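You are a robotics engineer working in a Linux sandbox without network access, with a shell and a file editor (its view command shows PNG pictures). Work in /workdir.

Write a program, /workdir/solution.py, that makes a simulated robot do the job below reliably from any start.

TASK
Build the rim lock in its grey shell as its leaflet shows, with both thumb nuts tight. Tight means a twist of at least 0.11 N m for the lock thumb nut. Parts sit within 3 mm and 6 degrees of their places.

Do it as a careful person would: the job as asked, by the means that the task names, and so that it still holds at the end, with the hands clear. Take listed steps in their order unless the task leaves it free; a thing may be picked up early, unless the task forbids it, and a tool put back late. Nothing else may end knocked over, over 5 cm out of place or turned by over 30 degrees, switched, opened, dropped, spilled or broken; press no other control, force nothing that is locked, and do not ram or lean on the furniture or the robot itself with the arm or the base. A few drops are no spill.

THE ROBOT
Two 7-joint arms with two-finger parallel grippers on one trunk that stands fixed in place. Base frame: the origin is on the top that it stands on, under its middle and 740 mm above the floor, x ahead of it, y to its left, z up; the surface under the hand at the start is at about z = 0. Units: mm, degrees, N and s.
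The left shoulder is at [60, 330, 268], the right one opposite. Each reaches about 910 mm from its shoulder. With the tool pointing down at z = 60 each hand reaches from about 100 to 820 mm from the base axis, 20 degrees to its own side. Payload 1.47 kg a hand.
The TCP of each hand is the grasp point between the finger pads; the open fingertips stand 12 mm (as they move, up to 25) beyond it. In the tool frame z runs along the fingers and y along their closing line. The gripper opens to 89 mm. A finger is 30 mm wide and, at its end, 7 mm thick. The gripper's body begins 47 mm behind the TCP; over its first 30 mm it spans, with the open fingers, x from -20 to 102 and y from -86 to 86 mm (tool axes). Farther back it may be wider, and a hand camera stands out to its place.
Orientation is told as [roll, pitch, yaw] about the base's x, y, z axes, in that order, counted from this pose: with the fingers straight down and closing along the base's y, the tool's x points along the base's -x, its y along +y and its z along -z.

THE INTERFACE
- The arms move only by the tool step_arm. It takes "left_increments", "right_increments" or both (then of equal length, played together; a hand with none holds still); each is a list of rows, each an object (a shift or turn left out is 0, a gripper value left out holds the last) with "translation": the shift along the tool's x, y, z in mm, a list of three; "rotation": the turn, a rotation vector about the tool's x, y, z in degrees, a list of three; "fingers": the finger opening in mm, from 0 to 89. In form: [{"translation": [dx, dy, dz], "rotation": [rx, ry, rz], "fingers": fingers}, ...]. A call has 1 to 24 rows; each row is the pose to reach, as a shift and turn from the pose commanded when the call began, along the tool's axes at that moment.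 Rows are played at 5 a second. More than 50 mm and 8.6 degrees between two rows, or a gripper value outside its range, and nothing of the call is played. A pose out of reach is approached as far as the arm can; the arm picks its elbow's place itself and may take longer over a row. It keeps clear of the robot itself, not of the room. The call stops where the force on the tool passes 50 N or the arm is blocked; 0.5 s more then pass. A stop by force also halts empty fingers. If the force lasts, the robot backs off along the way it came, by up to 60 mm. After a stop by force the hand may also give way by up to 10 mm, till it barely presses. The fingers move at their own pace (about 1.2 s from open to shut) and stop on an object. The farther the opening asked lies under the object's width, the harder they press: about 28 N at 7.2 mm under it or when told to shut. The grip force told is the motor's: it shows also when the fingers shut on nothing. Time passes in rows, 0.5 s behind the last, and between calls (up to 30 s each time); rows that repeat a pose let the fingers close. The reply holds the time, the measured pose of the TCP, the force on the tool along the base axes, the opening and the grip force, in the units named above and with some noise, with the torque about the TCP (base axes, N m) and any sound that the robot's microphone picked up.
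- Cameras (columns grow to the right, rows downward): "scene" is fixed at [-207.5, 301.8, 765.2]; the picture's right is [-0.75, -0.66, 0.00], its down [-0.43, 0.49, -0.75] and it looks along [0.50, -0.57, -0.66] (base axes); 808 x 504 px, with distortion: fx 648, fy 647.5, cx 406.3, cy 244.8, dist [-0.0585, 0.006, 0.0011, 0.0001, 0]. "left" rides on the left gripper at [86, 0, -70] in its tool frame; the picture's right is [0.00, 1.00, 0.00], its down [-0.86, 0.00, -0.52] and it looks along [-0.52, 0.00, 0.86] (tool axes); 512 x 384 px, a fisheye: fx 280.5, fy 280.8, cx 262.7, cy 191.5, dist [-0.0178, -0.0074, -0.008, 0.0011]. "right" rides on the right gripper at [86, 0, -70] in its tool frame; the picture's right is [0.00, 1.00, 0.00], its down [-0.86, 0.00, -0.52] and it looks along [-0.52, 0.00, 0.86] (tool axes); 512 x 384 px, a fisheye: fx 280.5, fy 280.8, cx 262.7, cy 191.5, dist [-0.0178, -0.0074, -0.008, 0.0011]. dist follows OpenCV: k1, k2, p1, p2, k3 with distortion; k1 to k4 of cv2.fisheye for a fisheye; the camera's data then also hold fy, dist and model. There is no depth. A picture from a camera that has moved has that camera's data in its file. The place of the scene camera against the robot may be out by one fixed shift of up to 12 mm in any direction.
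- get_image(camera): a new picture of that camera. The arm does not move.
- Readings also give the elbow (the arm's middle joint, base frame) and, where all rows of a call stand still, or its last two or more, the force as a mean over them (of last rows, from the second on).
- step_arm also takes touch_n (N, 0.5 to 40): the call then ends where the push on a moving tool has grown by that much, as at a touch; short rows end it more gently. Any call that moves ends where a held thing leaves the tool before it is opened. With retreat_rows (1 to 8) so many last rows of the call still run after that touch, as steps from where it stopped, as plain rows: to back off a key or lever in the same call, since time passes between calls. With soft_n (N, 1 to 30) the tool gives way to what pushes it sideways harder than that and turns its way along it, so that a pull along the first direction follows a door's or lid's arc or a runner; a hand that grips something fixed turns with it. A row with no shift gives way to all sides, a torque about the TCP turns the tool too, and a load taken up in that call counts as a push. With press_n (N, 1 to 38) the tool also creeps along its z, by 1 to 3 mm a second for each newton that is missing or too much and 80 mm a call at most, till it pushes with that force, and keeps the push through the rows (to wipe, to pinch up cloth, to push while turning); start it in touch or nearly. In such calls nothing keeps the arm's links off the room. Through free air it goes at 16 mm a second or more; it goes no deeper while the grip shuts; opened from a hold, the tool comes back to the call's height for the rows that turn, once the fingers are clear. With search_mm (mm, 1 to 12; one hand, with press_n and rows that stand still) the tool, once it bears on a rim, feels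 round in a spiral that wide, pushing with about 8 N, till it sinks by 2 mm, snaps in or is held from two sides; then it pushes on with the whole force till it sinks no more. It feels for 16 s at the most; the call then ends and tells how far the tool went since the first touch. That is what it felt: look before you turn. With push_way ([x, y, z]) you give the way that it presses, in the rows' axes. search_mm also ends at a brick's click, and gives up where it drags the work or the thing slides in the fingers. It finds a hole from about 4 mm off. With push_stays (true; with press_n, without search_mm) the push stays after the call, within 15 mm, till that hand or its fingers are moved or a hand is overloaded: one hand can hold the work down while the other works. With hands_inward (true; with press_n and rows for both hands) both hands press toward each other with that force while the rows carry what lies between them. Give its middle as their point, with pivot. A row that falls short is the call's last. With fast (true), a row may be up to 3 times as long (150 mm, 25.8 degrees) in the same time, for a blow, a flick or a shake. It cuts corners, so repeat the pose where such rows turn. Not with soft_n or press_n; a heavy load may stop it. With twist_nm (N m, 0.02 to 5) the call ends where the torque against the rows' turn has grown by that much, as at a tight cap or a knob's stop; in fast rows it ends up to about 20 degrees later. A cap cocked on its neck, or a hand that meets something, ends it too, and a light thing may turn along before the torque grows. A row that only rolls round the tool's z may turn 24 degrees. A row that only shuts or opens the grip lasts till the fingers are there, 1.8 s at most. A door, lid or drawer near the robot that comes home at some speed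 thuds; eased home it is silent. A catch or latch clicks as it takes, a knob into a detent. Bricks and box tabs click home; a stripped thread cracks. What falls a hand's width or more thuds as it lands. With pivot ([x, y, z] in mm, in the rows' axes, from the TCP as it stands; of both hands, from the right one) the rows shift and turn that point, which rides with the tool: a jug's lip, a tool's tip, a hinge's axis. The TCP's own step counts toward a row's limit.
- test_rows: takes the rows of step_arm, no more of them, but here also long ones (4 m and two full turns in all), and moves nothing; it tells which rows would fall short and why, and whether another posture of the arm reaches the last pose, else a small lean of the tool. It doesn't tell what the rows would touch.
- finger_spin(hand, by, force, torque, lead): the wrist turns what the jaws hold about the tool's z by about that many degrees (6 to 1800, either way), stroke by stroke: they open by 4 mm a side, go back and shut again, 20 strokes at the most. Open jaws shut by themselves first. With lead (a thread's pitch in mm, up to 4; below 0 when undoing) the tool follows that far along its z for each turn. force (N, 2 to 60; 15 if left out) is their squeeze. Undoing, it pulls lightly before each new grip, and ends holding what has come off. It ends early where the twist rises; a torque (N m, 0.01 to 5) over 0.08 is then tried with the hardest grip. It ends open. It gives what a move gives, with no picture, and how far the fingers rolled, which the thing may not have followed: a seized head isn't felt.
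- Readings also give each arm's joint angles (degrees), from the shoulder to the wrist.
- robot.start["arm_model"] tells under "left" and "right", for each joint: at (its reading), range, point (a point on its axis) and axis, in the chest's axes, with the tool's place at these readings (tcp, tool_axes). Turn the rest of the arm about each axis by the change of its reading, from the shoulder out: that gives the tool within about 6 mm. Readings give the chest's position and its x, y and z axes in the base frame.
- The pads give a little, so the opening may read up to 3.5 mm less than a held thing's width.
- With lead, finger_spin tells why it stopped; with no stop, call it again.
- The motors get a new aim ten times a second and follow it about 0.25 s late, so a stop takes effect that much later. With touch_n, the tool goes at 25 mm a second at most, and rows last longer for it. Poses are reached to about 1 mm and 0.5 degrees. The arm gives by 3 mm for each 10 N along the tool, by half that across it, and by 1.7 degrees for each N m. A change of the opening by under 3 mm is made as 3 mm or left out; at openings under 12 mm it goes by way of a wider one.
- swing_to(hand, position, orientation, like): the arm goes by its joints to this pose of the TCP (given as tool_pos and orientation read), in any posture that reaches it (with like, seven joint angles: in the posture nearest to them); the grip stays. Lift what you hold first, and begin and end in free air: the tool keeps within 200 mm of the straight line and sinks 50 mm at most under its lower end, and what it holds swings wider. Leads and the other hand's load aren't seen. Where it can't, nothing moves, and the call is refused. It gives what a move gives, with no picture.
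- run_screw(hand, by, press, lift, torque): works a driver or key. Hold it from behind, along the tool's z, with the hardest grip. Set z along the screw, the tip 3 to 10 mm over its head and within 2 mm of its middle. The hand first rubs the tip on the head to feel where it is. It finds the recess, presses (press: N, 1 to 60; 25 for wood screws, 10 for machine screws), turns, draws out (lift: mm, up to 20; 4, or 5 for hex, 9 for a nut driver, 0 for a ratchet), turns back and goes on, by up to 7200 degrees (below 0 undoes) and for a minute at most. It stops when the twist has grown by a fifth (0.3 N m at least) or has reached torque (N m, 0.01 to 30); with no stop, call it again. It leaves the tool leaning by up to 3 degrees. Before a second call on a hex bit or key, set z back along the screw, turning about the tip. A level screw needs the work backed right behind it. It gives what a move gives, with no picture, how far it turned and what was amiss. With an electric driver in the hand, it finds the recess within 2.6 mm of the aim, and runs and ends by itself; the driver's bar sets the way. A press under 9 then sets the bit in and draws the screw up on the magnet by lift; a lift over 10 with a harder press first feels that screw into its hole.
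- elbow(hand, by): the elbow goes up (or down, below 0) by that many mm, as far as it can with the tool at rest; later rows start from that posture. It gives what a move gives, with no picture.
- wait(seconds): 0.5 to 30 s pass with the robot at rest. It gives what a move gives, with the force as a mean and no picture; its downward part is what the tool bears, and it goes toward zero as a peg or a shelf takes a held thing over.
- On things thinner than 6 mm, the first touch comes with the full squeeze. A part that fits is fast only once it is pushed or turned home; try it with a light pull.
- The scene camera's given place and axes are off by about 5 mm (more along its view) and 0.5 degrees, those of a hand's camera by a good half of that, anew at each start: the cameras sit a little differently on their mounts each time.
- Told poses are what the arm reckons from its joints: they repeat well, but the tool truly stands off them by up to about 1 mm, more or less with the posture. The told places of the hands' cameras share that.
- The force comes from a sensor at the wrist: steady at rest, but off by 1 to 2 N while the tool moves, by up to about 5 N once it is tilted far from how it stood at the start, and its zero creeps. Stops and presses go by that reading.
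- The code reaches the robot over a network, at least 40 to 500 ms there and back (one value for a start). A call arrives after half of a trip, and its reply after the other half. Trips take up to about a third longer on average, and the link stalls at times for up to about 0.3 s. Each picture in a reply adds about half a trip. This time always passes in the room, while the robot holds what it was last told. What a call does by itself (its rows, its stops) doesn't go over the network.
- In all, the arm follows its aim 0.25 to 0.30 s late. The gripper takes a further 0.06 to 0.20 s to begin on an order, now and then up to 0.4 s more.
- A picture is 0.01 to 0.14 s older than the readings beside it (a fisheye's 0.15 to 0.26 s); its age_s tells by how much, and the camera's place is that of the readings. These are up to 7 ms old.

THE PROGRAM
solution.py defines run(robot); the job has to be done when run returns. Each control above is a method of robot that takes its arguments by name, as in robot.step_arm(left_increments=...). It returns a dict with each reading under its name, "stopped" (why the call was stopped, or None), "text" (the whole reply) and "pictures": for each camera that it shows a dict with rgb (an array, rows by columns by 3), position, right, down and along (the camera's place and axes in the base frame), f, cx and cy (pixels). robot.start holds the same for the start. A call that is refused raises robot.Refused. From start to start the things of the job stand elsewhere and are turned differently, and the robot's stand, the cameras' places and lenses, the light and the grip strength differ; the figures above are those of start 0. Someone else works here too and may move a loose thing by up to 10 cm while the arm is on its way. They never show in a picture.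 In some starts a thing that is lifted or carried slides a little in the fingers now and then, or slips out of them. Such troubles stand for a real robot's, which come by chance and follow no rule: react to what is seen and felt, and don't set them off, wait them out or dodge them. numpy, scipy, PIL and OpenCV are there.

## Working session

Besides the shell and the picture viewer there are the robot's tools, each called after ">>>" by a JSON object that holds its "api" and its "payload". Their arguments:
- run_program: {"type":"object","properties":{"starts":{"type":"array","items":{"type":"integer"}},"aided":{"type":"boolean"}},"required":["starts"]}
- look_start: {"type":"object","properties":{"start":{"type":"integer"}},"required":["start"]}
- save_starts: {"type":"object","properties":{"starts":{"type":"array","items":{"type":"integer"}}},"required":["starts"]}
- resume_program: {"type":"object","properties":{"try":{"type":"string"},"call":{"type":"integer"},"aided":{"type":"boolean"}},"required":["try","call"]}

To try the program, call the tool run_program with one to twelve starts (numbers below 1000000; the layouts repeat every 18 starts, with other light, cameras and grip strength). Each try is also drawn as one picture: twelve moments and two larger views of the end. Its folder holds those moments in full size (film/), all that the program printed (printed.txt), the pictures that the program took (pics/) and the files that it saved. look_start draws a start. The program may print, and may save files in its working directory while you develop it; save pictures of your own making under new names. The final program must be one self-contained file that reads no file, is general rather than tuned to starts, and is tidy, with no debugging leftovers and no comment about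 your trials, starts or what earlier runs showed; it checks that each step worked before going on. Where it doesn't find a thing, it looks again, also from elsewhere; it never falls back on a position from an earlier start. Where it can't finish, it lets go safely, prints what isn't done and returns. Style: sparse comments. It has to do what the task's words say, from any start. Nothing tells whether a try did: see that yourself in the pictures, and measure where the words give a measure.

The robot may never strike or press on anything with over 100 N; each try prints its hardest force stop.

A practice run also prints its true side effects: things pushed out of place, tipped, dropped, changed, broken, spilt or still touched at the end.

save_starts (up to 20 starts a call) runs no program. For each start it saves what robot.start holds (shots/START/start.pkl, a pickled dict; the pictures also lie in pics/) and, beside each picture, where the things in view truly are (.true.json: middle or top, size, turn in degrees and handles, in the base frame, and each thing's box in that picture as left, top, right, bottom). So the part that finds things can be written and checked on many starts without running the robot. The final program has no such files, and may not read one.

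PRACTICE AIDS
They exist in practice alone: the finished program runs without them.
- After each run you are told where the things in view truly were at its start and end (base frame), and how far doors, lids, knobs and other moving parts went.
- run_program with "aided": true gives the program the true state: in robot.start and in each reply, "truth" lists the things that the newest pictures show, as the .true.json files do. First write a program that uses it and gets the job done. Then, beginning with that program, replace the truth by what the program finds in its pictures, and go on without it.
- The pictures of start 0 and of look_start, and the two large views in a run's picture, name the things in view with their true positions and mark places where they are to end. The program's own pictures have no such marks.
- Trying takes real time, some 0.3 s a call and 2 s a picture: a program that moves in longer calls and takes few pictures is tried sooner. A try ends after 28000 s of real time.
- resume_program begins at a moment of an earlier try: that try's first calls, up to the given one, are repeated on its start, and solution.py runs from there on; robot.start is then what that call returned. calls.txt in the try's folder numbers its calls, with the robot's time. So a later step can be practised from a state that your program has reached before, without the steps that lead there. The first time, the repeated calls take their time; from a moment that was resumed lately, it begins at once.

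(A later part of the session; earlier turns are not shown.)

```bash
cd /workdir && cat src/c_view.py src/d_colour.py
```

```text
# ---------------------------------------------------------------- pictures

def reach_of_tips(width):
    """How far the fingertips stand beyond the TCP at this opening."""
    return np.sqrt(55.0 ** 2 - (width / 2 - 9.0) ** 2) - 30.0


@functools.cache
def hand_shape(width):
    """The hand at this opening: fingers, their ribs and their linkages; then body, wrist, camera and bracket."""
    tip, shape = reach_of_tips(width), Shape()
    for inner, outer, x, z0, z1 in ((0, 7, 14.3, 43, 0), (6, 14.4, 12, 43, 7.8), (0, 20, 16, 78, 42), (18, 44, 16, 105, 54)):
        for side in (1, -1):
            y0, y1 = sorted((side * (width / 2 + inner), side * (width / 2 + outer)))
            shape.solid(rect(-x, x, y0, y1), tip - z0, tip - z1)
    shape.solid(rect(-36, 36, -56, 56), -150, -51).solid(circle(0, 0, 54, 8), -300, -150)
    return shape.solid(rect(72, 110, -16, 16), -105, -62).solid(rect(30, 100, -12, 12), -145, -88)


CAMERA = frame((86, 0, -70), turn([0, -31.1, 0]) @ turn([0, 0, 90]))


class View:
    """A picture from a hand's camera. mount is the camera's error on its bracket, shared by all its pictures."""

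    def __init__(self, picture, mount, hand, width):
        self.rgb = picture["rgb"]
        self.image = cv2.GaussianBlur(self.rgb.astype(np.float32), (0, 0), 0.6)
        self.told = hand @ CAMERA
        self.focal = np.array([picture["f"], picture["fy"]])
        self.centre = np.array([picture["cx"], picture["cy"]])
        self.dist = np.array(picture["dist"], float)
        self.mount, self.hand, self.width = mount, hand, width
        self.slack = np.zeros(6)
        self.clear = self.clear_pixels()
        self.colours = None

    @property
    def pose(self):
        return self.told @ twist(self.mount + self.slack)

    @property
    def eye(self):
        return self.pose[:3, 3]

    def pixels(self, P, pose=None):
        q = apply(inv(self.pose if pose is None else pose), P)
        k, r = self.dist, np.maximum(np.hypot(q[..., 0], q[..., 1]), 1e-9)
        a = np.minimum(np.arctan2(r, q[..., 2]), 1.3)
        a2 = a * a
        scale = a * (1 + a2 * (k[0] + a2 * (k[1] + a2 * (k[2] + a2 * k[3])))) / r
        return self.centre + self.focal * q[..., :2] * scale[..., None]

    def clear_pixels(self):
        """The pixels that show neither the lens's rim nor the hand itself."""
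        h, w = self.rgb.shape[:2]
        v, u = np.mgrid[:h, :w]
        hidden = (np.hypot(u - self.centre[0], v - self.centre[1]) > self.focal[0] * 0.95).astype(np.uint8)
        hidden[[0, -1]] = hidden[:, [0, -1]] = 1
        for block in hand_shape(round(self.width)).corners[:8] + [np.array([(x, y, -56) for x in (-30, 24) for y in (-60, 60)])]:
            cv2.fillConvexPoly(hidden, cv2.convexHull(self.pixels(apply(self.hand, block)).round().astype(np.int32)), 1)
        return 1 - cv2.dilate(hidden, np.ones((5, 5), np.uint8))

    def without(self, clouds):
        """The clear pixels that none of the clouds of points covers."""
        clear = self.clear.copy()
        for points in clouds:
            points = points[(points - self.eye) @ self.pose[:3, 2] > 10]
            if len(points) > 2:
                hull = cv2.convexHull(self.pixels(points).round().astype(np.int32))
                cv2.polylines(cv2.fillConvexPoly(clear, hull, 0), [hull], True, 0, 3)
        return clear

    def shows(self, uv, clear=None):
        h, w = self.clear.shape
        clear = self.clear if clear is None else clear
        return clear[uv[..., 1].round().astype(int).clip(0, h - 1), uv[..., 0].round().astype(int).clip(0, w - 1)] > 0

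    def sample(self, uv, image=None):
        grid = uv.reshape(len(uv), -1, 2).astype(np.float32)
        image = self.image if image is None else image
        out = cv2.remap(image, grid[..., 0], grid[..., 1], cv2.INTER_LINEAR, borderMode=cv2.BORDER_REPLICATE)
        return out.reshape(uv.shape[:-1] + image.shape[2:])

    def visible(self, P, things):
        """Which world points are in the picture and behind none of the things, given as (shape, pose)."""
        seen = self.shows(self.pixels(P))
        for shape, T in things:
            back = inv(T)
            seen[seen] = ~shape.hides(apply(back, P[seen]), apply(back, self.eye))
        return seen

    def edges(self, shape, T, others=()):
        """The shape's visible edge points: their indices, world places, pixels and normals in the picture."""
        P, tangents = shape.edges(apply(inv(T), self.eye))
        P, tangents = apply(T, P), tangents @ T[:3, :3].T
        index = np.flatnonzero(self.visible(P, [(shape, T), *others]))
        P = P[index]
        uv = self.pixels(P)
        along = self.pixels(P + tangents[index] * 0.2) - uv
        return index, P, uv, unit(along) @ np.array([[0.0, 1.0], [-1.0, 0.0]])

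    def slopes(self, uv, normals, reach):
        """The strength of the picture's edges across the given normals, in half-pixel steps out to reach."""
        steps = np.arange(-reach - 1, reach + 1.01, 0.5)
        side = normals[:, ::-1] * (1, -1)
        grid = uv[:, None, None] + normals[:, None, None] * steps[:, None, None] + side[:, None, None] * np.array([[-1.3], [0], [1.3]])
        profile = self.sample(grid).mean(2)
        step = np.linalg.norm(profile[:, 2:] - profile[:, :-2], axis=2)
        return steps[1:-1], step / np.sqrt(profile[:, 1:-1].mean(2) / 100 + 0.15)

    def nearest_edges(self, uv, normals, reach):
        """Offset (pixels) and strength of the likeliest edge near each point."""
        steps, s = self.slopes(uv, normals, reach)
        a, b, c = s[:, :-2], s[:, 1:-1], s[:, 2:]
        merit = np.where((b >= a) & (b >= c), np.sqrt(b), 0) * np.exp(-0.5 * (steps[1:-1] / (0.7 * reach)) ** 2)
        rows, k = np.arange(len(uv)), merit.argmax(1)
        a, b, c = a[rows, k], b[rows, k], c[rows, k]
        offset = steps[1:-1][k] + 0.25 * ((a - c) / np.minimum(a - 2 * b + c, -1e-6)).clip(-1, 1)
        return offset, np.where(merit[rows, k] > 0, b, 0)

    def pull(self, P, uv, normals):
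        """How each point's pixel moves along its normal as the point moves in the world."""
        return np.stack([np.sum((self.pixels(P + 0.1 * e) - uv) * normals, 1) / 0.1 for e in np.eye(3)], 1)


# ---------------------------------------------------------------- fitting shapes to pictures

EDGE = 9.0


def motion_rows(P, pull, T):
    """Pixel motion for a small shift (mm) and turn (degrees) about the frame T, in its axes."""
    return np.hstack([pull @ T[:3, :3], np.radians(np.cross(P - T[:3, 3], pull) @ T[:3, :3])])


def robust_step(J, offsets, weights, state, sigma, scale):
    """The step that best explains the offsets, where state + step is held towards 0 with spread sigma."""
    free = sigma > 0
    J, step = J[:, free], np.zeros(len(sigma))
    for k in range(6):
        r = offsets - J @ step[free]
        w = weights / (1 + (r / (scale * (2 if k < 2 else 1))) ** 2) ** 2
        H = (J.T * w) @ J + np.diag(sigma[free] ** -2.0)
        step[free] = np.linalg.solve(H, (J.T * w) @ offsets - state[free] * sigma[free] ** -2.0)
    return step


def edge_weight(strength):
    return strength ** 4 / (strength ** 4 + EDGE ** 4)


def fit_group(things, views, sigma, axes, others=(), reaches=(5, 3, 2, 1.5, 1.5)):
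    """The common motion that lays the edges of the things on those in the views. sigma is its freedom in the axes given."""
    sigma, motion = np.array(sigma, float), np.eye(4)
    for reach in reaches:
        rows, offsets, weights = [], [], []
        group = [(shape, motion @ T) for shape, T in things]
        for view, (k, (shape, T)) in itertools.product(views, enumerate(group)):
            _, P, uv, normals = view.edges(shape, T, [*others, *group[:k], *group[k + 1:]])
            if len(P):
                offset, strength = view.nearest_edges(uv, normals, reach)
                rows.append(motion_rows(P, view.pull(P, uv, normals), motion @ axes))
                offsets.append(offset)
                weights.append(edge_weight(strength))
        if not rows:
            break
        step = robust_step(np.vstack(rows), np.concatenate(offsets), np.concatenate(weights),
                           untwist(inv(axes) @ motion @ axes), sigma, reach / 2)
        motion = motion @ axes @ twist(step) @ inv(axes)
    return motion


def fit(shape, T, views, sigma, others=(), reaches=(5, 3, 2, 1.5, 1.5), axes=None):
    return fit_group([(shape, T)], views, sigma, T if axes is None else axes, others, reaches) @ T


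def agreement(shape, T, views, others=()):
    """The share of the shape's visible edges that the pictures bear out, and how many edge points that rests on."""
    marks = [np.zeros(0)]
    for view in views:
        _, P, uv, normals = view.edges(shape, T, others)
        if len(P):
            offset, strength = view.nearest_edges(uv, normals, 2)
            marks.append(edge_weight(strength) * np.exp(-0.5 * (offset / 0.8) ** 2))
    marks = np.concatenate(marks)
    return marks.sum() / (len(marks) + 5), len(marks)


def calibrate(shape, T, views, height, reaches=(8, 6, 4, 3, 3, 2, 2, 1.5, 1.5)):
    """Fits a level shape and the camera's mount together. height is the doubt about the shape's z."""
    mount, n = views[0].mount, len(views)
    for view in views:
        view.slack[:] = 0
    for reach in reaches:
        sigma = np.r_[30, 30, height, 0, 0, 10, 4, 4, 7, [0.5] * 3, np.tile([0.25] * 3 + [0.03] * 3, n) * (reach < 2)]
        rows, offsets, weights = [], [], []
        for i, view in enumerate(views):
            _, P, uv, normals = view.edges(shape, T)
            if not len(P):
                continue
            offset, strength = view.nearest_edges(uv, normals, reach)
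            pull, J = view.pull(P, uv, normals), np.zeros((len(P), len(sigma)))
            J[:, :6] = motion_rows(P, pull, T)
            J[:, 6:12] = J[:, 12 + 6 * i:18 + 6 * i] = -motion_rows(P, pull, view.pose)
            rows.append(J)
            offsets.append(offset)
            weights.append(edge_weight(strength))
        state = np.r_[np.zeros(6), mount, np.concatenate([view.slack for view in views])]
        step = robust_step(np.vstack(rows), np.concatenate(offsets), np.concatenate(weights), state, sigma, reach / 2)
        T = T @ twist(step[:6])
        mount += step[6:12]
        for i, view in enumerate(views):
            view.slack += step[12 + 6 * i:18 + 6 * i]
    return T


# ---------------------------------------------------------------- finding things by colour

TABLE, BRASS, COPPER, RED, GREY, DARK, WOOD, PAPER, BARE = range(9)


def ramp(x, low, high):
    return np.clip((x - low) / (high - low), 0, 1)


def tones(view):
    """Red against green, blue against green and brightness, as logarithms."""
    r, g, b = np.moveaxis(np.log(cv2.GaussianBlur(view.image, (0, 0), 0.6) + 2), 2, 0)
    return r - g, b - g, g


def table_tint(views):
    """The commonest tint in the views."""
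    bins, counts = np.linspace(-0.6, 0.4, 201), 0
    for view in views:
        red, blue, light = tones(view)
        use = (view.clear > 0) & (light > 3.7) & (light < 5.3)
        counts = counts + np.histogram2d(red[use], blue[use], (bins, bins))[0]
    return bins[list(np.unravel_index(ndimage.gaussian_filter(counts, 3).argmax(), counts.shape))] + 0.0025


def colours(view, tint):
    """For each pixel, how well it matches each of the colours, from 0 to 255. They are judged against the table."""
    if view.colours is None:
        red, blue, light = tones(view)
        table = (view.clear > 0) & (np.hypot(red - tint[0], blue - tint[1]) < 0.05) & (light > 3.5)
        own = [np.median(x[table]) for x in (red, blue, light)] if table.sum() > 3000 else [*tint, 4.8]
        red, blue, light = red - own[0], blue - own[1], light - own[2]
        glare = ramp(view.image[..., :2].min(2), 225, 250)
        brass = ramp(-blue - red, 0.06, 0.24) * ramp(blue, -1.7, -1.35)
        view.colours = (255 * np.dstack([
            ramp(np.hypot(red, blue), 0.14, 0.06) * (1 - glare),
            np.maximum(brass, 0.8 * glare),
            np.maximum(ramp(red, 0.5, 0.66) * ramp(-blue, 0.2, 0.35), ramp(view.image[..., 0], 215, 245) * ramp(red + blue, 0.05, 0.12) * ramp(red, 0.2, 0.3)),
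            ramp(np.minimum(red, red + 1.5 * blue), 0.18, 0.45),
            ramp(np.minimum(red, blue), 0.015, 0.055) * ramp(red, 0.35, 0.22),
            ramp(-light, 0.6, 1.1),
            ramp(red, 0.12, 0.22) * ramp(-blue, 0.02, 0.1) * (1 - brass),
            ramp(red, 0.04, 0.08) * ramp(red, 0.3, 0.2) * ramp(blue, -0.06, 0.0) * ramp(light, 0.0, 0.2)])).astype(np.uint8)
    return view.colours


class Chart:
    """The colours on a level plane, put together from the views that look most nearly straight down on each spot.

    BARE is high where any view shows the table. What the known clouds of points cover is left out.
    """

    def __init__(self, views, tint, low, high, z, cell, known=()):
        self.cell = cell
        x, y = np.meshgrid(np.arange(low[0], high[0], cell), np.arange(low[1], high[1], cell))
        self.points = np.dstack([x, y, np.full_like(x, z)]).astype(np.float32)
        total, weights, bare = np.zeros((*x.shape, 8), np.float32), np.zeros(x.shape, np.float32), np.zeros(x.shape, np.float32)
        for view in views:
            reach = 2 * (view.eye[2] - z)
            box = np.ix_(np.abs(y[:, 0] - view.eye[1]) < reach, np.abs(x[0] - view.eye[0]) < reach)
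            points = self.points[box]
            if points.size:
                uv, ray = view.pixels(points), view.eye - points
                distance = np.linalg.norm(ray, axis=2)
                seen = view.shows(uv, view.without(known)) & (ray[..., 2] > 0.45 * distance)
                found = view.sample(uv, colours(view, tint)) / np.float32(255)
                weight = (seen * (ray[..., 2] / distance) ** 6 * (300 / distance) ** 4).astype(np.float32)
                total[box] += found * weight[..., None]
                weights[box] += weight
                bare[box] = np.maximum(bare[box], cv2.blur(found[..., TABLE] * seen, (2, 2)))
        self.seen = weights > 0
        self.layers = [*np.moveaxis(total / np.maximum(weights, 1e-12)[..., None], 2, 0).copy(), bare]

    def matches(self, shape, poses, count=4):
        """The best places for the shape in any of these poses about the origin, as (score, pose), best first."""
        best, which = np.full(self.seen.shape, -1.0, np.float32), np.zeros(self.seen.shape, int)
        for k, T in enumerate(poses):
            score = sum(cv2.filter2D(self.layers[colour], -1, kernel, borderType=cv2.BORDER_CONSTANT)
                        for colour, kernel in stencil(shape, T, self.cell).items())
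            which[score > best] = k
            best = np.maximum(best, score)
        rows, columns = np.nonzero((best == ndimage.maximum_filter(best, int(16 / self.cell) + 1)) & (best > 0.1))
        order = np.argsort(-best[rows, columns])[:count]
        return [(best[i, j], moved(poses[which[i, j]], self.points[i, j] * (1, 1, 0))) for i, j in zip(rows[order], columns[order])]


def paint(size, outlines):
    """A map of colour + 1 from (pixels, colour) pairs, the later over the earlier; 0 is nothing and 10 any colour."""
    labels = np.zeros(size, np.uint8)
    for pixels, colour in outlines:
        cv2.fillConvexPoly(labels, cv2.convexHull((pixels * 16).round().astype(np.int32)), 10 if colour is None else colour + 1, shift=4)
    return labels


def rewards(labels, near, far):
    """Weights for each colour that reward a painted map's look and punish its main colour in the halo from near to far."""
    away = cv2.distanceTransform((labels == 0).astype(np.uint8), cv2.DIST_L2, 3)
    halo = (away > near) & (away < far)
    halo = halo / np.float32(max(halo.sum(), 1))
    areas = {colour: np.sum(labels == colour + 1) for colour in range(9) if np.any(labels == colour + 1)}
    total = sum(area ** 0.5 for area in areas.values())
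    weights = {colour: (labels == colour + 1) / np.float32(area ** 0.5 * total) for colour, area in areas.items()}
    if areas:
        weights[max(areas, key=areas.get)] -= 0.8 * halo
    return weights, halo


def stencil(shape, T, cell, fine=3):
    """The rewards for the shape as seen from above, about the origin."""
    patches = sorted(((apply(T, P), colour) for P, colour in shape.patches), key=lambda patch: patch[0][:, 2].max())
    half = int(max(np.abs(P[:, :2]).max() for P, _ in patches) / cell + 9 / cell) + 1
    size = 2 * half + 1
    labels = paint((size * fine, size * fine), [((P[:, :2] / cell + half + 0.5) * fine - 0.5, colour) for P, colour in patches])
    weights, halo = rewards(labels, 2.5 * fine / cell, 8 * fine / cell)
    body = (labels > 0) & (labels != BARE + 1)
    weights[BARE] = weights.get(BARE, 0.35 * halo) - body * 0.7 / body.sum()
    return {colour: cv2.resize(weight.astype(np.float32), (size, size), interpolation=cv2.INTER_AREA) * fine ** 2
            for colour, weight in weights.items()}


def likeness(shape, T, view, tint, known=()):
    """How well the view's colours fit the shape at T, and on how many pixels that rests."""
    eye = apply(inv(T), view.eye)
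    patches = sorted(shape.patches, key=lambda patch: np.sign(eye[2]) * patch[0][:, 2].max())
    labels = paint(view.clear.shape, [(view.pixels(apply(T, P)), colour) for P, colour in patches])
    x, y, w, h = cv2.boundingRect(labels)
    box = np.s_[max(y - 16, 0):y + h + 16, max(x - 16, 0):x + w + 16]
    labels, clear = labels[box], view.without(known)[box]
    scale = view.focal[0] / np.linalg.norm(eye)
    found = colours(view, tint)[box] * clear[..., None]
    score = sum(np.sum(found[..., colour] * weight) for colour, weight in rewards(labels, 1 + 1.5 * scale, 2 + 5 * scale)[0].items())
    body = (labels > 0) & (labels < 10)
    return score / 255, body.sum() * (np.sum(clear[body]) / max(body.sum(), 1)) ** 4
```

```bash
cd /workdir && cat src/b_shape.py && cat dev/hooks.py dev/lib.py dev/h1.py dev/h2.py dev/y4.py dev/n.sh dev/ed.py; nproc; free -g
```

```text
# ---------------------------------------------------------------- shapes

def rect(x0, x1, y0, y1):
    return [(x0, y0), (x1, y0), (x1, y1), (x0, y1)]


def circle(x, y, r, n=24):
    return [(x + r * np.cos(a), y + r * np.sin(a)) for a in np.arange(n) * 2 * np.pi / n]


def rounded(x0, x1, y0, y1, r):
    corners = [(x0 + r, y0 + r), (x1 - r, y0 + r), (x1 - r, y1 - r), (x0 + r, y1 - r)]
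    return [(x + r * np.cos(a), y + r * np.sin(a)) for k, (x, y) in enumerate(corners)
            for a in np.radians(180 + 90 * k + np.linspace(0, 90, 5))]


class Shape:
    """A rigid thing made of convex solids, with sample points along the edges that a camera can see."""

    def __init__(self, colour=None, step=2.0):
        self.colour, self.step = colour, step
        self.solids, self.corners, self.paints, self.patches, self.tubes = [], [], [], [], []
        self.points, self.tangents = np.zeros((0, 3)), np.zeros((0, 3))

    def count(self, length):
        return max(1, int(round(length / self.step)))

    def line(self, a, b):
        a, b = np.array(a, float), np.array(b, float)
        n = self.count(np.linalg.norm(b - a))
        self.points = np.vstack([self.points, a + np.outer((np.arange(n) + 0.5) / n, b - a)])
        self.tangents = np.vstack([self.tangents, np.tile(unit(b - a), (n, 1))])
        return self

    def outline(self, poly, z):
        for a, b in zip(poly, poly[1:] + poly[:1]):
            self.line((*a, z), (*b, z))
        return self

    def ring(self, x, y, r, z):
        n = max(12, self.count(2 * np.pi * r))
        return self.outline(circle(x, y, r / np.cos(np.pi / n), n), z)

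    def painted(self, colour):
        self.colour = colour
        return self

    def patch(self, poly, z, colour):
        self.patches.append((np.c_[poly, np.full(len(poly), z)], colour))
        return self

    def solid(self, poly, z0, z1):
        p = np.array(poly, float)
        side = unit(np.roll(p, -1, 0) - p)
        normals = np.vstack([np.c_[side[:, 1], -side[:, 0], np.zeros(len(p))], UP, -UP])
        self.solids.append((normals, np.r_[np.sum(normals[:-2, :2] * p, 1), z1, -z0]))
        self.corners.append(np.vstack([np.c_[p, np.full(len(p), z)] for z in (z0, z1)]))
        self.paints.append(self.colour)
        self.patches.append((self.corners[-1], self.colour))
        return self

    def prism(self, poly, z0, z1, foot=True):
        self.solid(poly, z0, z1).outline(poly, z1)
        if foot:
            self.outline(poly, z0)
        if len(poly) < 7 and z1 - z0 > 5:
            for p in poly:
                self.line((*p, z0), (*p, z1))
        return self

    def box(self, x0, x1, y0, y1, z0, z1, foot=True):
        return self.prism(rect(x0, x1, y0, y1), z0, z1, foot)

    def tube(self, x, y, r, z0, z1, r1=None, ends=(True, True)):
        r1 = r if r1 is None else r1
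        self.tubes.append((x, y, r, z0, r1, z1, self.count(z1 - z0)))
        for k in range(1 if r1 == r else 3):
            a, b = (0, 1) if r1 == r else (k / 3, (k + 1) / 3)
            self.solid(circle(x, y, min(r + (r1 - r) * a, r + (r1 - r) * b), 12), z0 + (z1 - z0) * a, z0 + (z1 - z0) * b)
        for show, radius, z in zip(ends, (r, r1), (z0, z1)):
            if show:
                self.ring(x, y, radius, z)
        return self

    def edges(self, eye):
        """Edge points and their tangents, with the outlines of round pieces as seen from eye."""
        points, tangents = [self.points], [self.tangents]
        for x, y, r0, z0, r1, z1, n in self.tubes:
            d = np.hypot(eye[0] - x, eye[1] - y)
            c = (r0 + (r1 - r0) * (eye[2] - z0) / (z1 - z0)) / max(d, 1e-6)
            if abs(c) < 0.97:
                for side in (1, -1):
                    u = heading(bearing(eye - (x, y, 0)) + side * np.degrees(np.arccos(c)))
                    a, b = (x, y, z0) + u * r0, (x, y, z1) + u * r1
                    points.append(a + np.outer((np.arange(n) + 0.5) / n, b - a))
                    tangents.append(np.tile(unit(b - a), (n, 1)))
        return np.vstack(points), np.vstack(tangents)

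    def hides(self, P, eye, margin=-0.12):
        """Which of the points P are behind or inside this shape, seen from eye (all in its own frame)."""
        hidden = np.zeros(len(P), bool)
        for normals, offsets in self.solids:
            room = offsets + margin - P @ normals.T
            rate = (eye - P) @ normals.T
            rate[np.abs(rate) < 1e-9] = 1e-9
            t = room / rate
            hidden |= np.where(rate < 0, t, 0).max(1).clip(0) < np.where(rate > 0, t, 1).min(1).clip(None, 1)
        return hidden

    def depth(self, P):
        """Roughly the distance of the points from the shape; below 0 inside."""
        return np.min([(P @ normals.T - offsets).max(1) for normals, offsets in self.solids], 0)

    def skin(self, step, colour=None):
        """Points all over the solids, or those of one colour, about step apart."""
        points = []
        for corners in itertools.compress(self.corners, [colour in (None, painted) for painted in self.paints]):
            poly, z0, z1 = corners[:len(corners) // 2, :2], corners[0, 2], corners[-1, 2]
            rim = np.vstack([np.linspace(a, b, int(np.linalg.norm(b - a) / step) + 1, endpoint=False)
                             for a, b in zip(poly, np.roll(poly, -1, 0))])
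            points += [np.c_[rim, np.full(len(rim), z)] for z in np.linspace(z0, z1, int((z1 - z0) / step) + 2)]
            inner = np.mgrid[tuple(slice(low + step / 2, high, step) for low, high in zip(poly.min(0), poly.max(0)))].reshape(2, -1).T
            inner = inner[[cv2.pointPolygonTest(poly.astype(np.float32), tuple(p), False) > 0 for p in inner]]
            points += [np.c_[inner, np.full(len(inner), z)] for z in (z0, z1)]
        return np.vstack(points)

    @property
    def vertices(self):
        return np.vstack(self.corners)


import pickle, time
LOG=[]; TAG=['']; TRUTH={}
np.set_printoptions(precision=2,suppress=True,linewidth=200)
def _fmt(x):
    if isinstance(x,(float,np.floating)): return f'{x:.2f}'
    if isinstance(x,(tuple,list,np.ndarray)): return '('+' '.join(_fmt(y) for y in x)+')'
    return str(x)
def note(*a):
    with open('notes.txt','a') as f: f.write(' '.join(_fmt(x) for x in a)+'\n')
_print=print
def print(*a): note('!!',*a); _print(*a)
def log_view(self,r):
    T=self.pose
    LOG.append(dict(tag=TAG[0],hand=self.name,pic=r['pictures'][self.name],p=T[:3,3],R=T[:3,:3],w=self.width,q=self.joints,truth=r.get('truth'),mount=self.mount.copy(),t=self.link.readings['time_s']))
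def dump(): pickle.dump(LOG,open('log.pkl','wb'))
TRUE_NAME={'dead bolt':'dead bolt','brass lever':'brass lock lever','black lever':'black lock lever','copper lever':'copper lock lever','latch bolt':'latch bolt','follower':'lock follower','latch spring':'latch spring','cover':'lock cover','knob':'door knob','first thumb nut':'lock thumb nut','second thumb nut':'lock thumb nut'}
def true_things(l):
    tr=l['truth'] or []
    return tr['things'] if isinstance(tr,dict) else tr
def truth_error(b,part):
    c=[t for t in true_things(LOG[-1]) if t['name']==TRUE_NAME[part.name]]
    if not c: return ''
    t=min(c,key=lambda t:np.linalg.norm(t['centre']-part.middle))
    return f"[#{len(LOG)-1} true {t['centre']} yaw {t['yaw']} tilt {t['tilt']} | est {part.middle.round(1)} {yaw_of(part.pose):.1f}]"
def truth_in_hand(b,pose):
    part=b.held; c=[t for t in true_things(LOG[-1]) if t['name']==TRUE_NAME[part.name]]
    if not c: return ''
    m=apply(pose,part.centre); t=min(c,key=lambda t:np.linalg.norm(t['centre']-m))
    return f"[#{len(LOG)-1} d {(t['centre']-m).round(1)} dyaw {wrap(t['yaw']-yaw_of(pose)):.0f} tilt {t['tilt']}/{tilt_of(pose):.1f}]"
def dump():
    for l in LOG:
        l['pic']=dict(l['pic']); 
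    pickle.dump(LOG,open('log.pkl','wb'))
STARTS=np.array([[428.4, -402.3, 333.4], [345.0, -308.5, 349.2], [368.3, -465.9, 318.1], [347.4, -478.7, 376.5], [380.8, -533.9, 349.9], [433.8, -330.1, 282.4], [68.4, -730.4, 310.8], [369.6, -450.5, 311.6], [379.2, -428.3, 310.5], [68.3, -730.4, 341.9], [348.4, -538.3, 328.5], [68.5, -730.3, 319.4], [374.4, -519.8, 295.0], [67.6, -730.4, 326.6], [68.4, -730.2, 299.6], [185.9, -710.1, 319.2], [399.6, -425.1, 367.0], [348.3, -470.0, 356.4]])
def layout(robot): return int(np.linalg.norm(STARTS-robot.start['right_tool_pos'],axis=1).argmin())
def true_list(part): return [(t['centre'],t['yaw'],t['tilt']) for t in true_things(LOG[-1]) if t['name']==TRUE_NAME[part.name]]
import glob,pickle,json,sys,time
for _f in sorted(glob.glob('/workdir/src/*.py')): exec(compile(open(_f).read(),_f,'exec'))
from geo import save,tile,grid
np.set_printoptions(precision=2,suppress=True,linewidth=160)
def load(run,mounts=None):
    L=pickle.load(open((glob.glob(f'/workdir/runs/{run}/log.pkl') or glob.glob(f'/workdir/runs/{run}*/log.pkl'))[0],'rb'))
    mounts=mounts or {'left':np.zeros(6),'right':np.zeros(6)}
    for l in L: l['view']=View(l['pic'],mounts[l['hand']],frame(l['p'],l['R']),l['w'])
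    return L,mounts
def draw(view,things,z=3,crop=True,g=0.7,size=None,others=()):
    pts=[]
    for i,(s,T) in enumerate(things):
        _,P,uv,n=view.edges(s,T,[t for j,t in enumerate(things) if j!=i]+list(others)); pts.append(uv)
    allp=np.vstack(pts); h,w=view.rgb.shape[:2]
    x0,y0,x1,y1=0,0,w,h
    if crop and len(allp):
        x0,y0=np.maximum(allp.min(0)-12,0).astype(int); x1,y1=np.minimum(allp.max(0)+12,(w,h)).astype(int)
    if size: z=size/max(x1-x0,y1-y0)
    im=cv2.resize((255*(view.rgb[y0:y1,x0:x1]/255.)**g).astype(np.uint8),None,fx=z,fy=z,interpolation=cv2.INTER_CUBIC)
    cols=[(255,0,255),(0,255,255),(255,0,0),(0,255,0),(0,0,255),(255,255,0)]
    for i,uv in enumerate(pts):
        for u,v in (uv-(x0,y0)+0.5)*z-0.5: cv2.circle(im,(int(round(u)),int(round(v))),1,cols[i%6],-1)
    return im
def fitdims(make,prm,free,sets,reaches=(4,3,2,2,1.5,1.5),psig=(5,5,0.0,0,0,5)):
    """sets: list of [T, views]; per-view slack is free"""
    prm=dict(prm); counts=[]; orig=Shape.count
    def rec(self,l): counts.append(orig(self,l)); return counts[-1]
    Shape.count=rec; make(**prm)
    def build(p):
        it=iter(counts); Shape.count=lambda self,l: next(it); s=make(**p); return s
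    views=[v for _,vs in sets for v in vs]; nf=len(free); p0=dict(prm)
    sigma=np.r_[[3.]*nf,list(psig)*len(sets),([0.25]*3+[0.04]*3)*len(views)]
    for reach in reaches:
        s=build(prm); ds=[build({**prm,k:prm[k]+0.01}) for k in free]; rows=[];offs=[];ws=[]; i=0
        for j,(T,vs) in enumerate(sets):
            for v in vs:
                idx,P,uv,n=v.edges(s,T)
                if len(P):
                    off,st=v.nearest_edges(uv,n,reach); pull=v.pull(P,uv,n); J=np.zeros((len(P),len(sigma))); eye=apply(inv(T),v.eye)
                    for k,d in enumerate(ds):
                        e=d.edges(eye)[0]
                        if len(e)==len(s.edges(eye)[0]): J[:,k]=np.sum((apply(T,e[idx])-P)/0.01*pull,1)
                    J[:,nf+6*j:nf+6*j+6]=motion_rows(P,pull,T); o=nf+6*len(sets)+6*i; J[:,o:o+6]=-motion_rows(P,pull,v.pose)
                    rows.append(J);offs.append(off);ws.append(edge_weight(st))
                i+=1
        state=np.r_[[prm[k]-p0[k] for k in free],np.zeros(6*len(sets)),np.concatenate([v.slack for v in views])]
        st=robust_step(np.vstack(rows),np.concatenate(offs),np.concatenate(ws),state,sigma,reach/2)
        for k,key in enumerate(free): prm[key]+=st[k]
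        for j in range(len(sets)): sets[j][0]=sets[j][0]@twist(st[nf+6*j:nf+6*j+6])
        for i,v in enumerate(views): o=nf+6*len(sets)+6*i; v.slack+=st[o:o+6]
    Shape.count=orig
    print({k:round(float(prm[k]),2) for k in free})
    return prm
SHORT={'dead bolt':'dead bolt','brass lock lever':'brass lever','black lock lever':'black lever','copper lock lever':'copper lever','latch bolt':'latch','lock follower':'follower','latch spring':'spring','lock cover':'cover','door knob':'knob','lock thumb nut':'nut','rim lock leaflet':'leaflet'}
def high(n): return load(f'01[01]_start{n}/'[:-1]+'/..' if 0 else (f'010_start{n}' if n<9 else f'011_start{n}'))
def truths(L):
    th={}
    for l in L:
        tr=l['truth'] or []
        for t in (tr['things'] if isinstance(tr,dict) else tr):
            if t['name'] in SHORT and not any(u['name']==t['name'] and np.linalg.norm(np.subtract(u['centre'],t['centre']))<5 for u in th.values()): th[len(th)]=t
    return [(SHORT[t['name']],t) for t in th.values()]
def note(*a): print(*a)
class FakeRobot:
    class Refused(Exception): pass
    def __init__(s,n): s.start=pickle.load(open(f'/workdir/shots/{n%18}/start.pkl','rb'))
import re
def recal(run):
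    L,m=load(run)
    line=[l for l in open(f'/workdir/runs/{run}/notes.txt') if l.startswith('calibrated')][0]
    nums=[float(x) for x in re.findall(r'-?\d+\.?\d*',line)]; n=int(nums[0]); S0=flat(*nums[7:11])
    vs=[l['view'] for l in L[9:9+n]]
    S=calibrate(shell_shape(),S0,vs,0)
    return L,m,S
def true_of(l,name):
    tr=l['truth'] or []
    return [t for t in (tr['things'] if isinstance(tr,dict) else tr) if t['name']==name]
def revive(run,spot=True):
    """a Worker in the state after the first survey of this run"""
    global note
    L,m,S=recal(run); n=int(run.split('start')[1]); w=Worker(FakeRobot(n)); w.arm.mount=m['right']
    w.views=[l['view'] for l in L[:9]]; w.tint=table_tint(w.views); w.shell.pose=S; w.table=S[2,3]-22
    w.find_leaflets()
    if spot: w.spot_parts()
    return L,w
def set_arm(w,l):
    R=l['R']; a=Rotation.from_matrix(R@DOWN).as_euler('xyz',degrees=True)
    w.link.readings=dict(w.link.readings,**{'right_tool_pos':l['p'],'right_orientation':a,'right_gripper_width':l['w'],'right_joint angles':l['q']}); w.arm.aim=w.arm.pose
def plan_map(pts,marks=(),s=0.5):
    im=np.full((int(1600*s),int(1100*s),3),255,np.uint8); f=lambda p:(int((p[0]+200)*s),int((700-p[1])*s))
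    for p in pts[np.argsort(pts[:,2])]: cv2.circle(im,f(p),1,(int(min(p[2],255)),100,255-int(min(max(p[2],0),255))),-1)
    for p in marks: cv2.drawMarker(im,f(p),(0,160,0),0,10,2)
    return im
import sys; sys.path.insert(0,'/workdir/dev')
from lib import *
import os,types
CASES={'0':('021_start0','dead bolt',None),'2':('021_start2','black lever',None),'5':('021_start5','black lever',None),'4':('021_start4','latch bolt',None),
 '7':('021_start7','latch spring',None),'17':('021_start17','first thumb nut',None),'15':('021_start15','knob',None),'16':('021_start16','latch bolt',None),'13':('021_start13','cover',None),
 'c':('020_start6','copper lever',[59,60]),'k':('020_start9','knob',[129,130])}
TN={'dead bolt':'dead bolt','brass lever':'brass lock lever','black lever':'black lock lever','copper lever':'copper lock lever','latch bolt':'latch bolt','follower':'lock follower','latch spring':'latch spring','cover':'lock cover','knob':'door knob','first thumb nut':'lock thumb nut','second thumb nut':'lock thumb nut'}
def case(key):
    run,name,ids=CASES[key]; f=f'/tmp/case_{key}.pkl'
    if not os.path.exists(f):
        L,w=revive(run); ids=ids or [i for i,l in enumerate(L) if l['tag']=='drop']
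        pickle.dump(dict(L=[{k:v for k,v in L[i].items() if k!='view'} for i in list(range(9))+ids],mount=w.arm.mount,tint=w.tint,S=w.shell.pose,tall=w.tall,blocks=w.blocks,poses=[p.pose for p in w.parts]),open(f,'wb'))
    d=pickle.load(open(f,'rb')); w=Worker(FakeRobot(int(run.split('start')[1]))); w.arm.mount=d['mount']; w.tint=d['tint']; w.shell.pose=d['S']; w.table=d['S'][2,3]-22; w.tall=d['tall']; w.blocks=d['blocks']
    vs=[View(l['pic'],d['mount'],frame(l['p'],l['R']),l['w']) for l in d['L']]; w.views=vs[:9]; part=w.named[name]; k=w.parts.index(part)
    for i,(p,T) in enumerate(zip(w.parts,d['poses'])):
        p.pose=T
        if i<k: p.pose=w.shell.pose@p.seat; p.seated=True
    part.pose=None; set_arm(w,d['L'][-1])
    tr=[t for l in d['L'][9:] for t in true_of(l,TN[name])]; tr=max(tr,key=lambda t:t['centre'][2])
    return w,part,vs[9:],tr
if __name__=='__main__':
  for key in sys.argv[1:] or CASES:
    w,part,views,tr=case(key); t0=time.time(); pt=np.array(tr['centre'])+(20,-15,0)
    things=[p for p in w.located(part) if np.linalg.norm(p.middle-pt)<250]
    V=Volume(part,views,w.tint,pt,w.table,things); t1=time.time(); P=V.poses(part); t2=time.time()
    others=w.things(part); res=[]
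    for T in P:
        F=fit(part.shape,T,views,(3,3,3,8,8,8),others,(6,4,3,2,1.5,1.5),axes=T@frame(part.centre))
        res.append((w.merit(part.shape,F,views,others,()),agreement(part.shape,F,views,others)[0],F,T))
    print(key,part.name,tr['centre'],tr['yaw'],tr['tilt'],'times %.1f %.1f %.1f'%(t1-t0,t2-t1,time.time()-t2))
    for k in np.argsort([-r[0] for r in res])[:3]:
        m,a,F,T=res[k]; print('   ',k,'%.2f %.2f'%(m,a),apply(F,part.centre).round(),round(yaw_of(F)),round(tilt_of(F)),'from',apply(T,part.centre).round(),round(yaw_of(T)),round(tilt_of(T)))
import sys; sys.path.insert(0,'/workdir/dev')
from h1 import *
import lib; lib.true_list=lambda p:''
for key in sys.argv[1:] or CASES:
    w,part,views,tr=case(key); pt=np.array(tr['centre'])+(20,-15,0); t0=time.time(); w.clears_body=lambda *a:True
    m,part.pose=w.hunt(part,views,pt); t1=time.time()
    print(key,part.name,tr['centre'],tr['yaw'],tr['tilt'],'found %.2f'%m,part.middle.round(),round(yaw_of(part.pose)),round(tilt_of(part.pose)),'%.0fs'%(t1-t0))
    try: near=w.neighbours(part,views); plan=w.choose(part,near,[]); assert plan or not print(w.drag_for(part,near,0))
    except (Trouble,AssertionError) as e: print(e); continue
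    if not plan: continue
    t2=time.time(); T=part.pose@plan.hold; w.held,w.plan,w.inside=part,plan,inv(plan.hold); w.link.readings['right_gripper_width']=plan.span
    P=next(w.free_places(part),None); print('     choose %.0fs place %.0fs'%(t2-t1,time.time()-t2),None if P is None else (P[:3,3].round(),round(tilt_of(P)),'tool lean',round(180-tilt_of(P@plan.hold))))
    fingers=Shape(None,1.5); tip=reach_of_tips(plan.opening)
    for s in (1,-1): fingers.box(-14,14,*sorted((s*plan.opening/2,s*(plan.opening/2+7))),tip-25,tip)
    IM=globals().setdefault('IM',[]); IM+=[cv2.resize(draw(v,[part.thing,(fingers,T)],size=380),(380,330)) for v in views[:2]]
save('a',tile(IM,6))
def run(robot):
    n=layout(robot); rng=np.random.default_rng(n+SEED); w=Worker(robot)
    todo={p.name for k,p in enumerate(w.parts) if (k+n+SEED)%2==0}
    set_in,install=w.set_in,w.install
    def drop(part):
        if part.name not in todo: return set_in(part)
        todo.remove(part.name); w.drift=np.eye(4)
        w.travel(w.over(max(part.clears+19,45-part.seat[2,3])+rng.uniform(-10,15),(*rng.normal(0,10,2),rng.normal(0,8))))
        w.arm.grip(w.arm.width+12,3); w.plan.grip=Grip(0,0,0,200,None,None); note('DROP',part.name)
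        raise Trouble('test drop')
    def inst(part,aside=False):
        try: install(part,aside)
        except Trouble as e: note('FAILED',part.name,e); part.seated=True; part.pose=w.shell.pose@part.seat; raise
    w.set_in=drop; w.install=inst
    try: w.build()
    except Trouble as e: print(repr(e))
    finally: dump()
    w.finish()
SEED=0
#!/bin/bash
# brief notes of a run
for d in /workdir/runs/$1_start*; do echo "# $(basename $d)"; awk '/^==/{p=$2" "$3} /!!|STOP|put down/{print p": "$0} /  down/{n[p]++} END{for(k in n) if(n[k]>2) print k" downs "n[k]}' $d/notes.txt | cut -c1-150 | uniq | head -${2:-14}; grep -A12 Traceback $d/printed.txt | tail -4; done
def sub(f,a,b,c=1):
    f='/workdir/src/'+[x for x in __import__('os').listdir('/workdir/src') if x.startswith(f)][0]
    s=open(f).read(); assert a in s,(f,a); open(f,'w').write(s.replace(a,b,c))
2
               total        used        free      shared  buff/cache   available
Mem:               3           0           3           0           0           3
Swap:              0           0           0
```

```bash
cd /workdir; cp -r src bak/src_0120; for d in runs/023_start*; do awk -v d=$(basename $d) '/^==/{p=$2" "$3} /plan pinch/{print d,p,$0; k=4; next} k>0&&/width|touch|!!|put down/{print "      "$0; k--} /plan \(/{k=0}' $d/notes.txt; done | cut -c1-130 | head -120; df -h /workdir | tail -1; du -sh runs
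```

```text
023_start0 dead bolt   plan pinch 40.00 cost 38.21 span 27.60 opening 32.60 seat False
        width 28.30
        put down (474.39 -630.91) 63.64 -1.50
023_start0 latch bolt   plan pinch 30.00 cost 35.65 span 31.22 opening 41.22 seat False
        width 29.10
        put down (-61.72 -604.91) 43.10 16.16
023_start0 follower 976.20   plan pinch 0.01 cost 17.83 span 32.20 opening 42.20 seat False
        width 32.00
        put down (30.00 -590.00) 0.00 0.60
      !! Missing('the follower is not to be found')
      !! Not in place: cover, first thumb nut, second thumb nut, knob.
023_start1 brass lever   plan pinch 40.01 cost 47.33 span 24.16 opening 29.16 seat False
        touch 0.55
        width 4.00
      !! the brass lever is not between the fingers; trying again
023_start1 brass lever   plan pinch 15.00 cost 31.53 span 63.25 opening 73.25 seat False
        width 65.50
        put down (245.15 -644.00) 34.69 0.64
023_start1 black lever   plan pinch 40.06 cost 42.00 span 24.20 opening 34.20 seat False
        touch 1.67
        width 0.00
      !! the black lever is not between the fingers; trying again
023_start1 black lever   plan pinch 40.06 cost 41.92 span 24.20 opening 34.20 seat False
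        width 23.90
        put down (211.36 129.61) 70.37 0.39
023_start1 copper lever   plan pinch 0.16 cost 20.24 span 66.30 opening 71.30 seat False
        width 65.90
        put down (246.07 -644.00) 2.79 3.55
023_start1 latch spring   plan pinch 11.05 cost 19.29 span 33.60 opening 36.60 seat False
        touch 3.36
      !! the fingers met something above the latch spring; trying again
023_start1 latch spring   plan pinch 0.00 cost 21.06 span 10.47 opening 13.47 seat False
        touch 2.54
        width 10.50
        put down (264.00 -644.00) 0.00 3.49
023_start13 brass lever   plan pinch 0.00 cost 46.44 span 4.21 opening 7.21 seat False
        width 3.60
        put down (156.34 -697.80) 15.08 0.28
023_start13 copper lever   plan pinch 8.27 cost 26.37 span 24.20 opening 34.20 seat False
        width 0.00
      !! the copper lever is not between the fingers; trying again
023_start13 copper lever   plan pinch 3.01 cost 19.87 span 24.20 opening 34.20 seat False
        touch 1.60
        width 24.10
        put down (156.00 -698.00) 0.00 1.17
023_start13 latch spring   plan pinch 0.00 cost 21.63 span 10.52 opening 20.52 seat False
        width 10.40
        put down (155.95 -698.66) 7.91 0.13
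023_start13 cover 1460.90   plan pinch 1.88 cost 17.62 span 32.20 opening 42.20 seat False
        width 32.00
        put down (84.00 -698.00) 0.00 0.25
023_start15 brass lever   plan pinch 40.00 cost 30.80 span 66.30 opening 76.30 seat False
        width 66.00
        put down (156.00 -698.00) 0.00 3.72
023_start15 latch spring   plan pinch 10.99 cost 20.21 span 33.60 opening 36.60 seat False
        width 34.00
        put down (156.00 -698.00) 0.00 0.40
023_start15 cover 900.30   plan pinch 2.43 cost 18.11 span 32.20 opening 42.20 seat False
        width 32.00
        put down (84.00 -698.00) 0.00 0.44
023_start16 dead bolt   plan pinch 15.43 cost 23.65 span 38.40 opening 48.40 seat False
        width 38.90
        put down (154.79 -624.56) 14.06 -0.41
023_start2 dead bolt   plan pinch 30.39 cost 27.86 span 38.40 opening 41.40 seat False
        width 38.70
        put down (461.97 75.85) 0.12 2.19
023_start2 black lever   plan pinch 50.33 cost 62.50 span 4.00 opening 7.00 seat False
023_start2 black lever   plan pinch 44.63 cost 85.26 span 4.26 opening 7.26 seat False
      !! the black lever is out of reach; trying again
023_start2 black lever   plan pinch 0.14 cost 17.82 span 32.20 opening 42.20 seat False
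        width 32.10
        put down (30.00 -608.00) 0.00 0.99
      !! Missing('the black lever is not to be found')
      !! Not in place: copper lever, latch bolt, latch spring, follower, cover, first thumb nut, second thumb nut, knob.
023_start3 brass lever   plan pinch 2.46 cost 25.20 span 24.20 opening 27.20 seat False
        width 24.00
        put down (282.00 -644.00) 0.00 1.35
023_start3 latch bolt   plan pinch 30.00 cost 19.92 span 8.10 opening 18.10 seat False
        width 8.00
      !! stopped on the way; trying again
023_start3 latch bolt   plan pinch 30.00 cost 19.92 span 8.10 opening 18.10 seat False
        width 8.00
        put down (-56.59 -610.09) 0.00 2.66
023_start3 cover 986.50   plan pinch 6.27 cost 17.92 span 32.20 opening 42.20 seat False
        width 32.00
      !! stopped on the way; trying again
023_start3 cover 986.50   plan pinch 6.36 cost 17.89 span 32.20 opening 42.20 seat False
        width 32.00
        put down (102.00 -608.00) 0.00 0.45
023_start3 cover 986.50   plan pinch 2.92 cost 17.71 span 32.20 opening 42.20 seat False
        width 32.00
        put down (102.00 -608.00) 0.00 5.68
023_start3 second thumb   plan pinch 1.44 cost 38.29 span 14.00 opening 17.00 seat False
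        touch 6.95
      !! the fingers met something above the second thumb nut; trying again
023_start3 second thumb   plan pinch 1.81 cost 39.53 span 14.00 opening 17.00 seat False
        touch 2.68
        width 10.40
        put down (295.71 -628.47) 45.00 1.87
023_start4 dead bolt   plan pinch 0.84 cost 22.71 span 38.40 opening 48.40 seat False
        width 38.90
      !! stopped on the way; trying again
        put down (189.69 148.15) 16.29 1.22
023_start5 brass lever   plan pinch 3.35 cost 26.18 span 24.20 opening 27.20 seat False
        width 24.10
        put down (444.00 -284.00) 0.00 1.14
023_start5 copper lever   plan pinch 37.27 cost 74.83 span 3.45 opening 6.45 seat False
      !! the copper lever is out of reach; trying again
023_start5 copper lever   plan pinch 37.63 cost 75.00 span 3.46 opening 6.46 seat False
        touch 0.77
        width 0.00
      !! the copper lever is not between the fingers; trying again
023_start5 copper lever   plan pinch 37.82 cost 76.47 span 3.47 opening 6.47 seat False
      !! the copper lever is out of reach; trying again
023_start5 copper lever   plan pinch 37.90 cost 77.02 span 3.47 opening 6.47 seat False
        touch 7.11
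      !! the fingers met something above the copper lever; trying again
023_start5 copper lever   plan pinch 22.53 cost 69.69 span 4.71 opening 7.71 seat False
      !! the copper lever is out of reach; trying again
023_start5 copper lever   plan pinch 37.50 cost 96.66 span 3.46 opening 6.46 seat False
/dev/vda        252G  8.0G   74G  10% /
6.4G	runs
```

```bash
cd /workdir && sed -n '/DROP/,$p' runs/023_start4/notes.txt | cut -c1-220 | head -24; echo; grep -n -B6 -A3 "not between" runs/023_start2/notes.txt runs/023_start8/notes.txt | grep -i -B6 -A3 "dead bolt is not" | cut -c1-230 | head -30; grep -n -B3 -A1 "out of reach" runs/023_start5/notes.txt | cut -c1-200 | head -20
```

```text
DROP dead bolt
!! test drop; trying again
  recognise ((1.31 288.13 -203.35 -0.52) (1.18 374.66 -164.50 -0.56))
  hunt 1.39 (315.47 -230.09 35.70) -101.93 90.87 (((316.00 -229.00 36.00) -101.00 90))
  recognise ((0.76 287.06 -265.57 -0.56) (0.69 287.45 -205.54 -0.58))
  hunt 1.26 (315.50 -230.19 36.25) -101.91 90.73 (((316.00 -229.00 36.00) -101.00 90))
  recognise ((0.79 328.47 -153.95 -0.59) (0.66 308.14 -224.75 -0.57))
  hunt 1.42 (315.87 -229.50 35.45) -102.21 91.29 (((316.00 -229.00 36.00) -101.00 90))
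  plan pinch 0.84 cost 22.71 span 38.40 opening 48.40 seat False
  pick 1.45 [#39 true [316.0, -229.0, 36.0] yaw -101.0 tilt 90 | est [ 315.9 -229.5   35.5] -102.2]
  width 38.90
  STOP None 24.77 5.14 (184.40 166.70 109.00) 38.90 ()
!! stopped on the way; trying again
  put down (189.69 148.15) 16.29 1.22

runs/023_start2/notes.txt-4-== dead bolt 94.80 20
runs/023_start2/notes.txt-5-  recognise ((2.02 462.60 -217.26 0.16) (0.36 509.27 -251.71 -0.27))
runs/023_start2/notes.txt-6-  plan (90 0 0) 0.00 cost 17.12 span 27.80 opening 37.80 seat False
runs/023_start2/notes.txt-7-  pick 2.01 [#22 true [463.0, -216.0, 9.0] yaw 107.0 tilt 0 | est [ 462.6 -217.1    8.4] 107.2]
runs/023_start2/notes.txt-8-  floor True 2.43
runs/023_start2/notes.txt-9-  width 19.20
runs/023_start2/notes.txt:10:!! the dead bolt is not between the fingers; trying again
runs/023_start2/notes.txt-11-  recognise ((1.92 471.00 -308.20 -0.11) (0.82 461.95 -270.52 -0.26))
runs/023_start2/notes.txt-12-  recognise ((2.02 470.56 -308.08 -0.25) (0.46 375.05 -337.91 -0.01))
runs/023_start2/notes.txt-13-  plan (90 0 0) 0.00 cost 17.08 span 27.80 opening 37.80 seat False
--
runs/023_start8/notes.txt-3-spotted () missing
runs/023_start8/notes.txt-4-== dead bolt 89.20 20
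runs/023_start8/notes.txt-5-  recognise ((1.94 267.66 77.57 -0.22) (0.30 207.97 -24.32 0.39))
runs/023_start8/notes.txt-6-  plan (0 0 0) 0.00 cost 4.58 span 39.00 opening 49.00 seat True
runs/023_start8/notes.txt-7-  pick 2.10 [#22 true [268.0, 77.0, 9.0] yaw 158.0 tilt 0 | est [267.5  77.6   8. ] 157.5]
runs/023_start8/notes.txt-8-  width 31.10
runs/023_start8/notes.txt:9:!! the dead bolt is not between the fingers; trying again
runs/023_start8/notes.txt-10-  recognise ((2.02 321.45 70.69 -0.16) (0.26 291.53 16.97 0.30))
runs/023_start8/notes.txt-11-  recognise ((1.99 321.22 70.72 -0.19) (0.40 334.76 27.25 0.15))
runs/023_start8/notes.txt-12-  plan (0 0 0) 0.00 cost 4.61 span 39.00 opening 49.00 seat True
81-  recognise ((1.24 442.76 97.03 0.04) (1.22 259.37 8.24 0.04))
82-  hunt 1.70 (343.39 7.20 30.68) -0.48 37.73 (((343.00 8.00 31.00) 0.00 38))
83-  plan pinch 37.27 cost 74.83 span 3.45 opening 6.45 seat False
84:!! the copper lever is out of reach; trying again
85-  recognise ((1.22 442.33 95.58 0.04) (1.21 442.09 9.06 0.04))
--
95-  recognise ((1.23 442.46 95.64 0.04) (1.22 442.11 9.16 0.04))
96-  hunt 1.71 (344.45 7.12 30.67) -0.17 37.18 (((344.00 7.00 31.00) 0.00 37))
97-  plan pinch 37.82 cost 76.47 span 3.47 opening 6.47 seat False
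98:!! the copper lever is out of reach; trying again
99-  recognise ((1.23 442.57 95.89 0.04) (1.22 442.27 9.07 0.04))
--
108-  recognise ((1.29 442.22 97.00 0.04) (1.18 441.91 7.49 0.04))
109-  hunt 1.71 (345.60 7.14 30.74) -0.22 37.47 (((345.00 7.00 31.00) 0.00 37))
110-  plan pinch 22.53 cost 69.69 span 4.71 opening 7.71 seat False
111:!! the copper lever is out of reach; trying again
112-  recognise ((1.28 442.06 96.95 0.04) (1.08 441.80 7.52 0.04))
```

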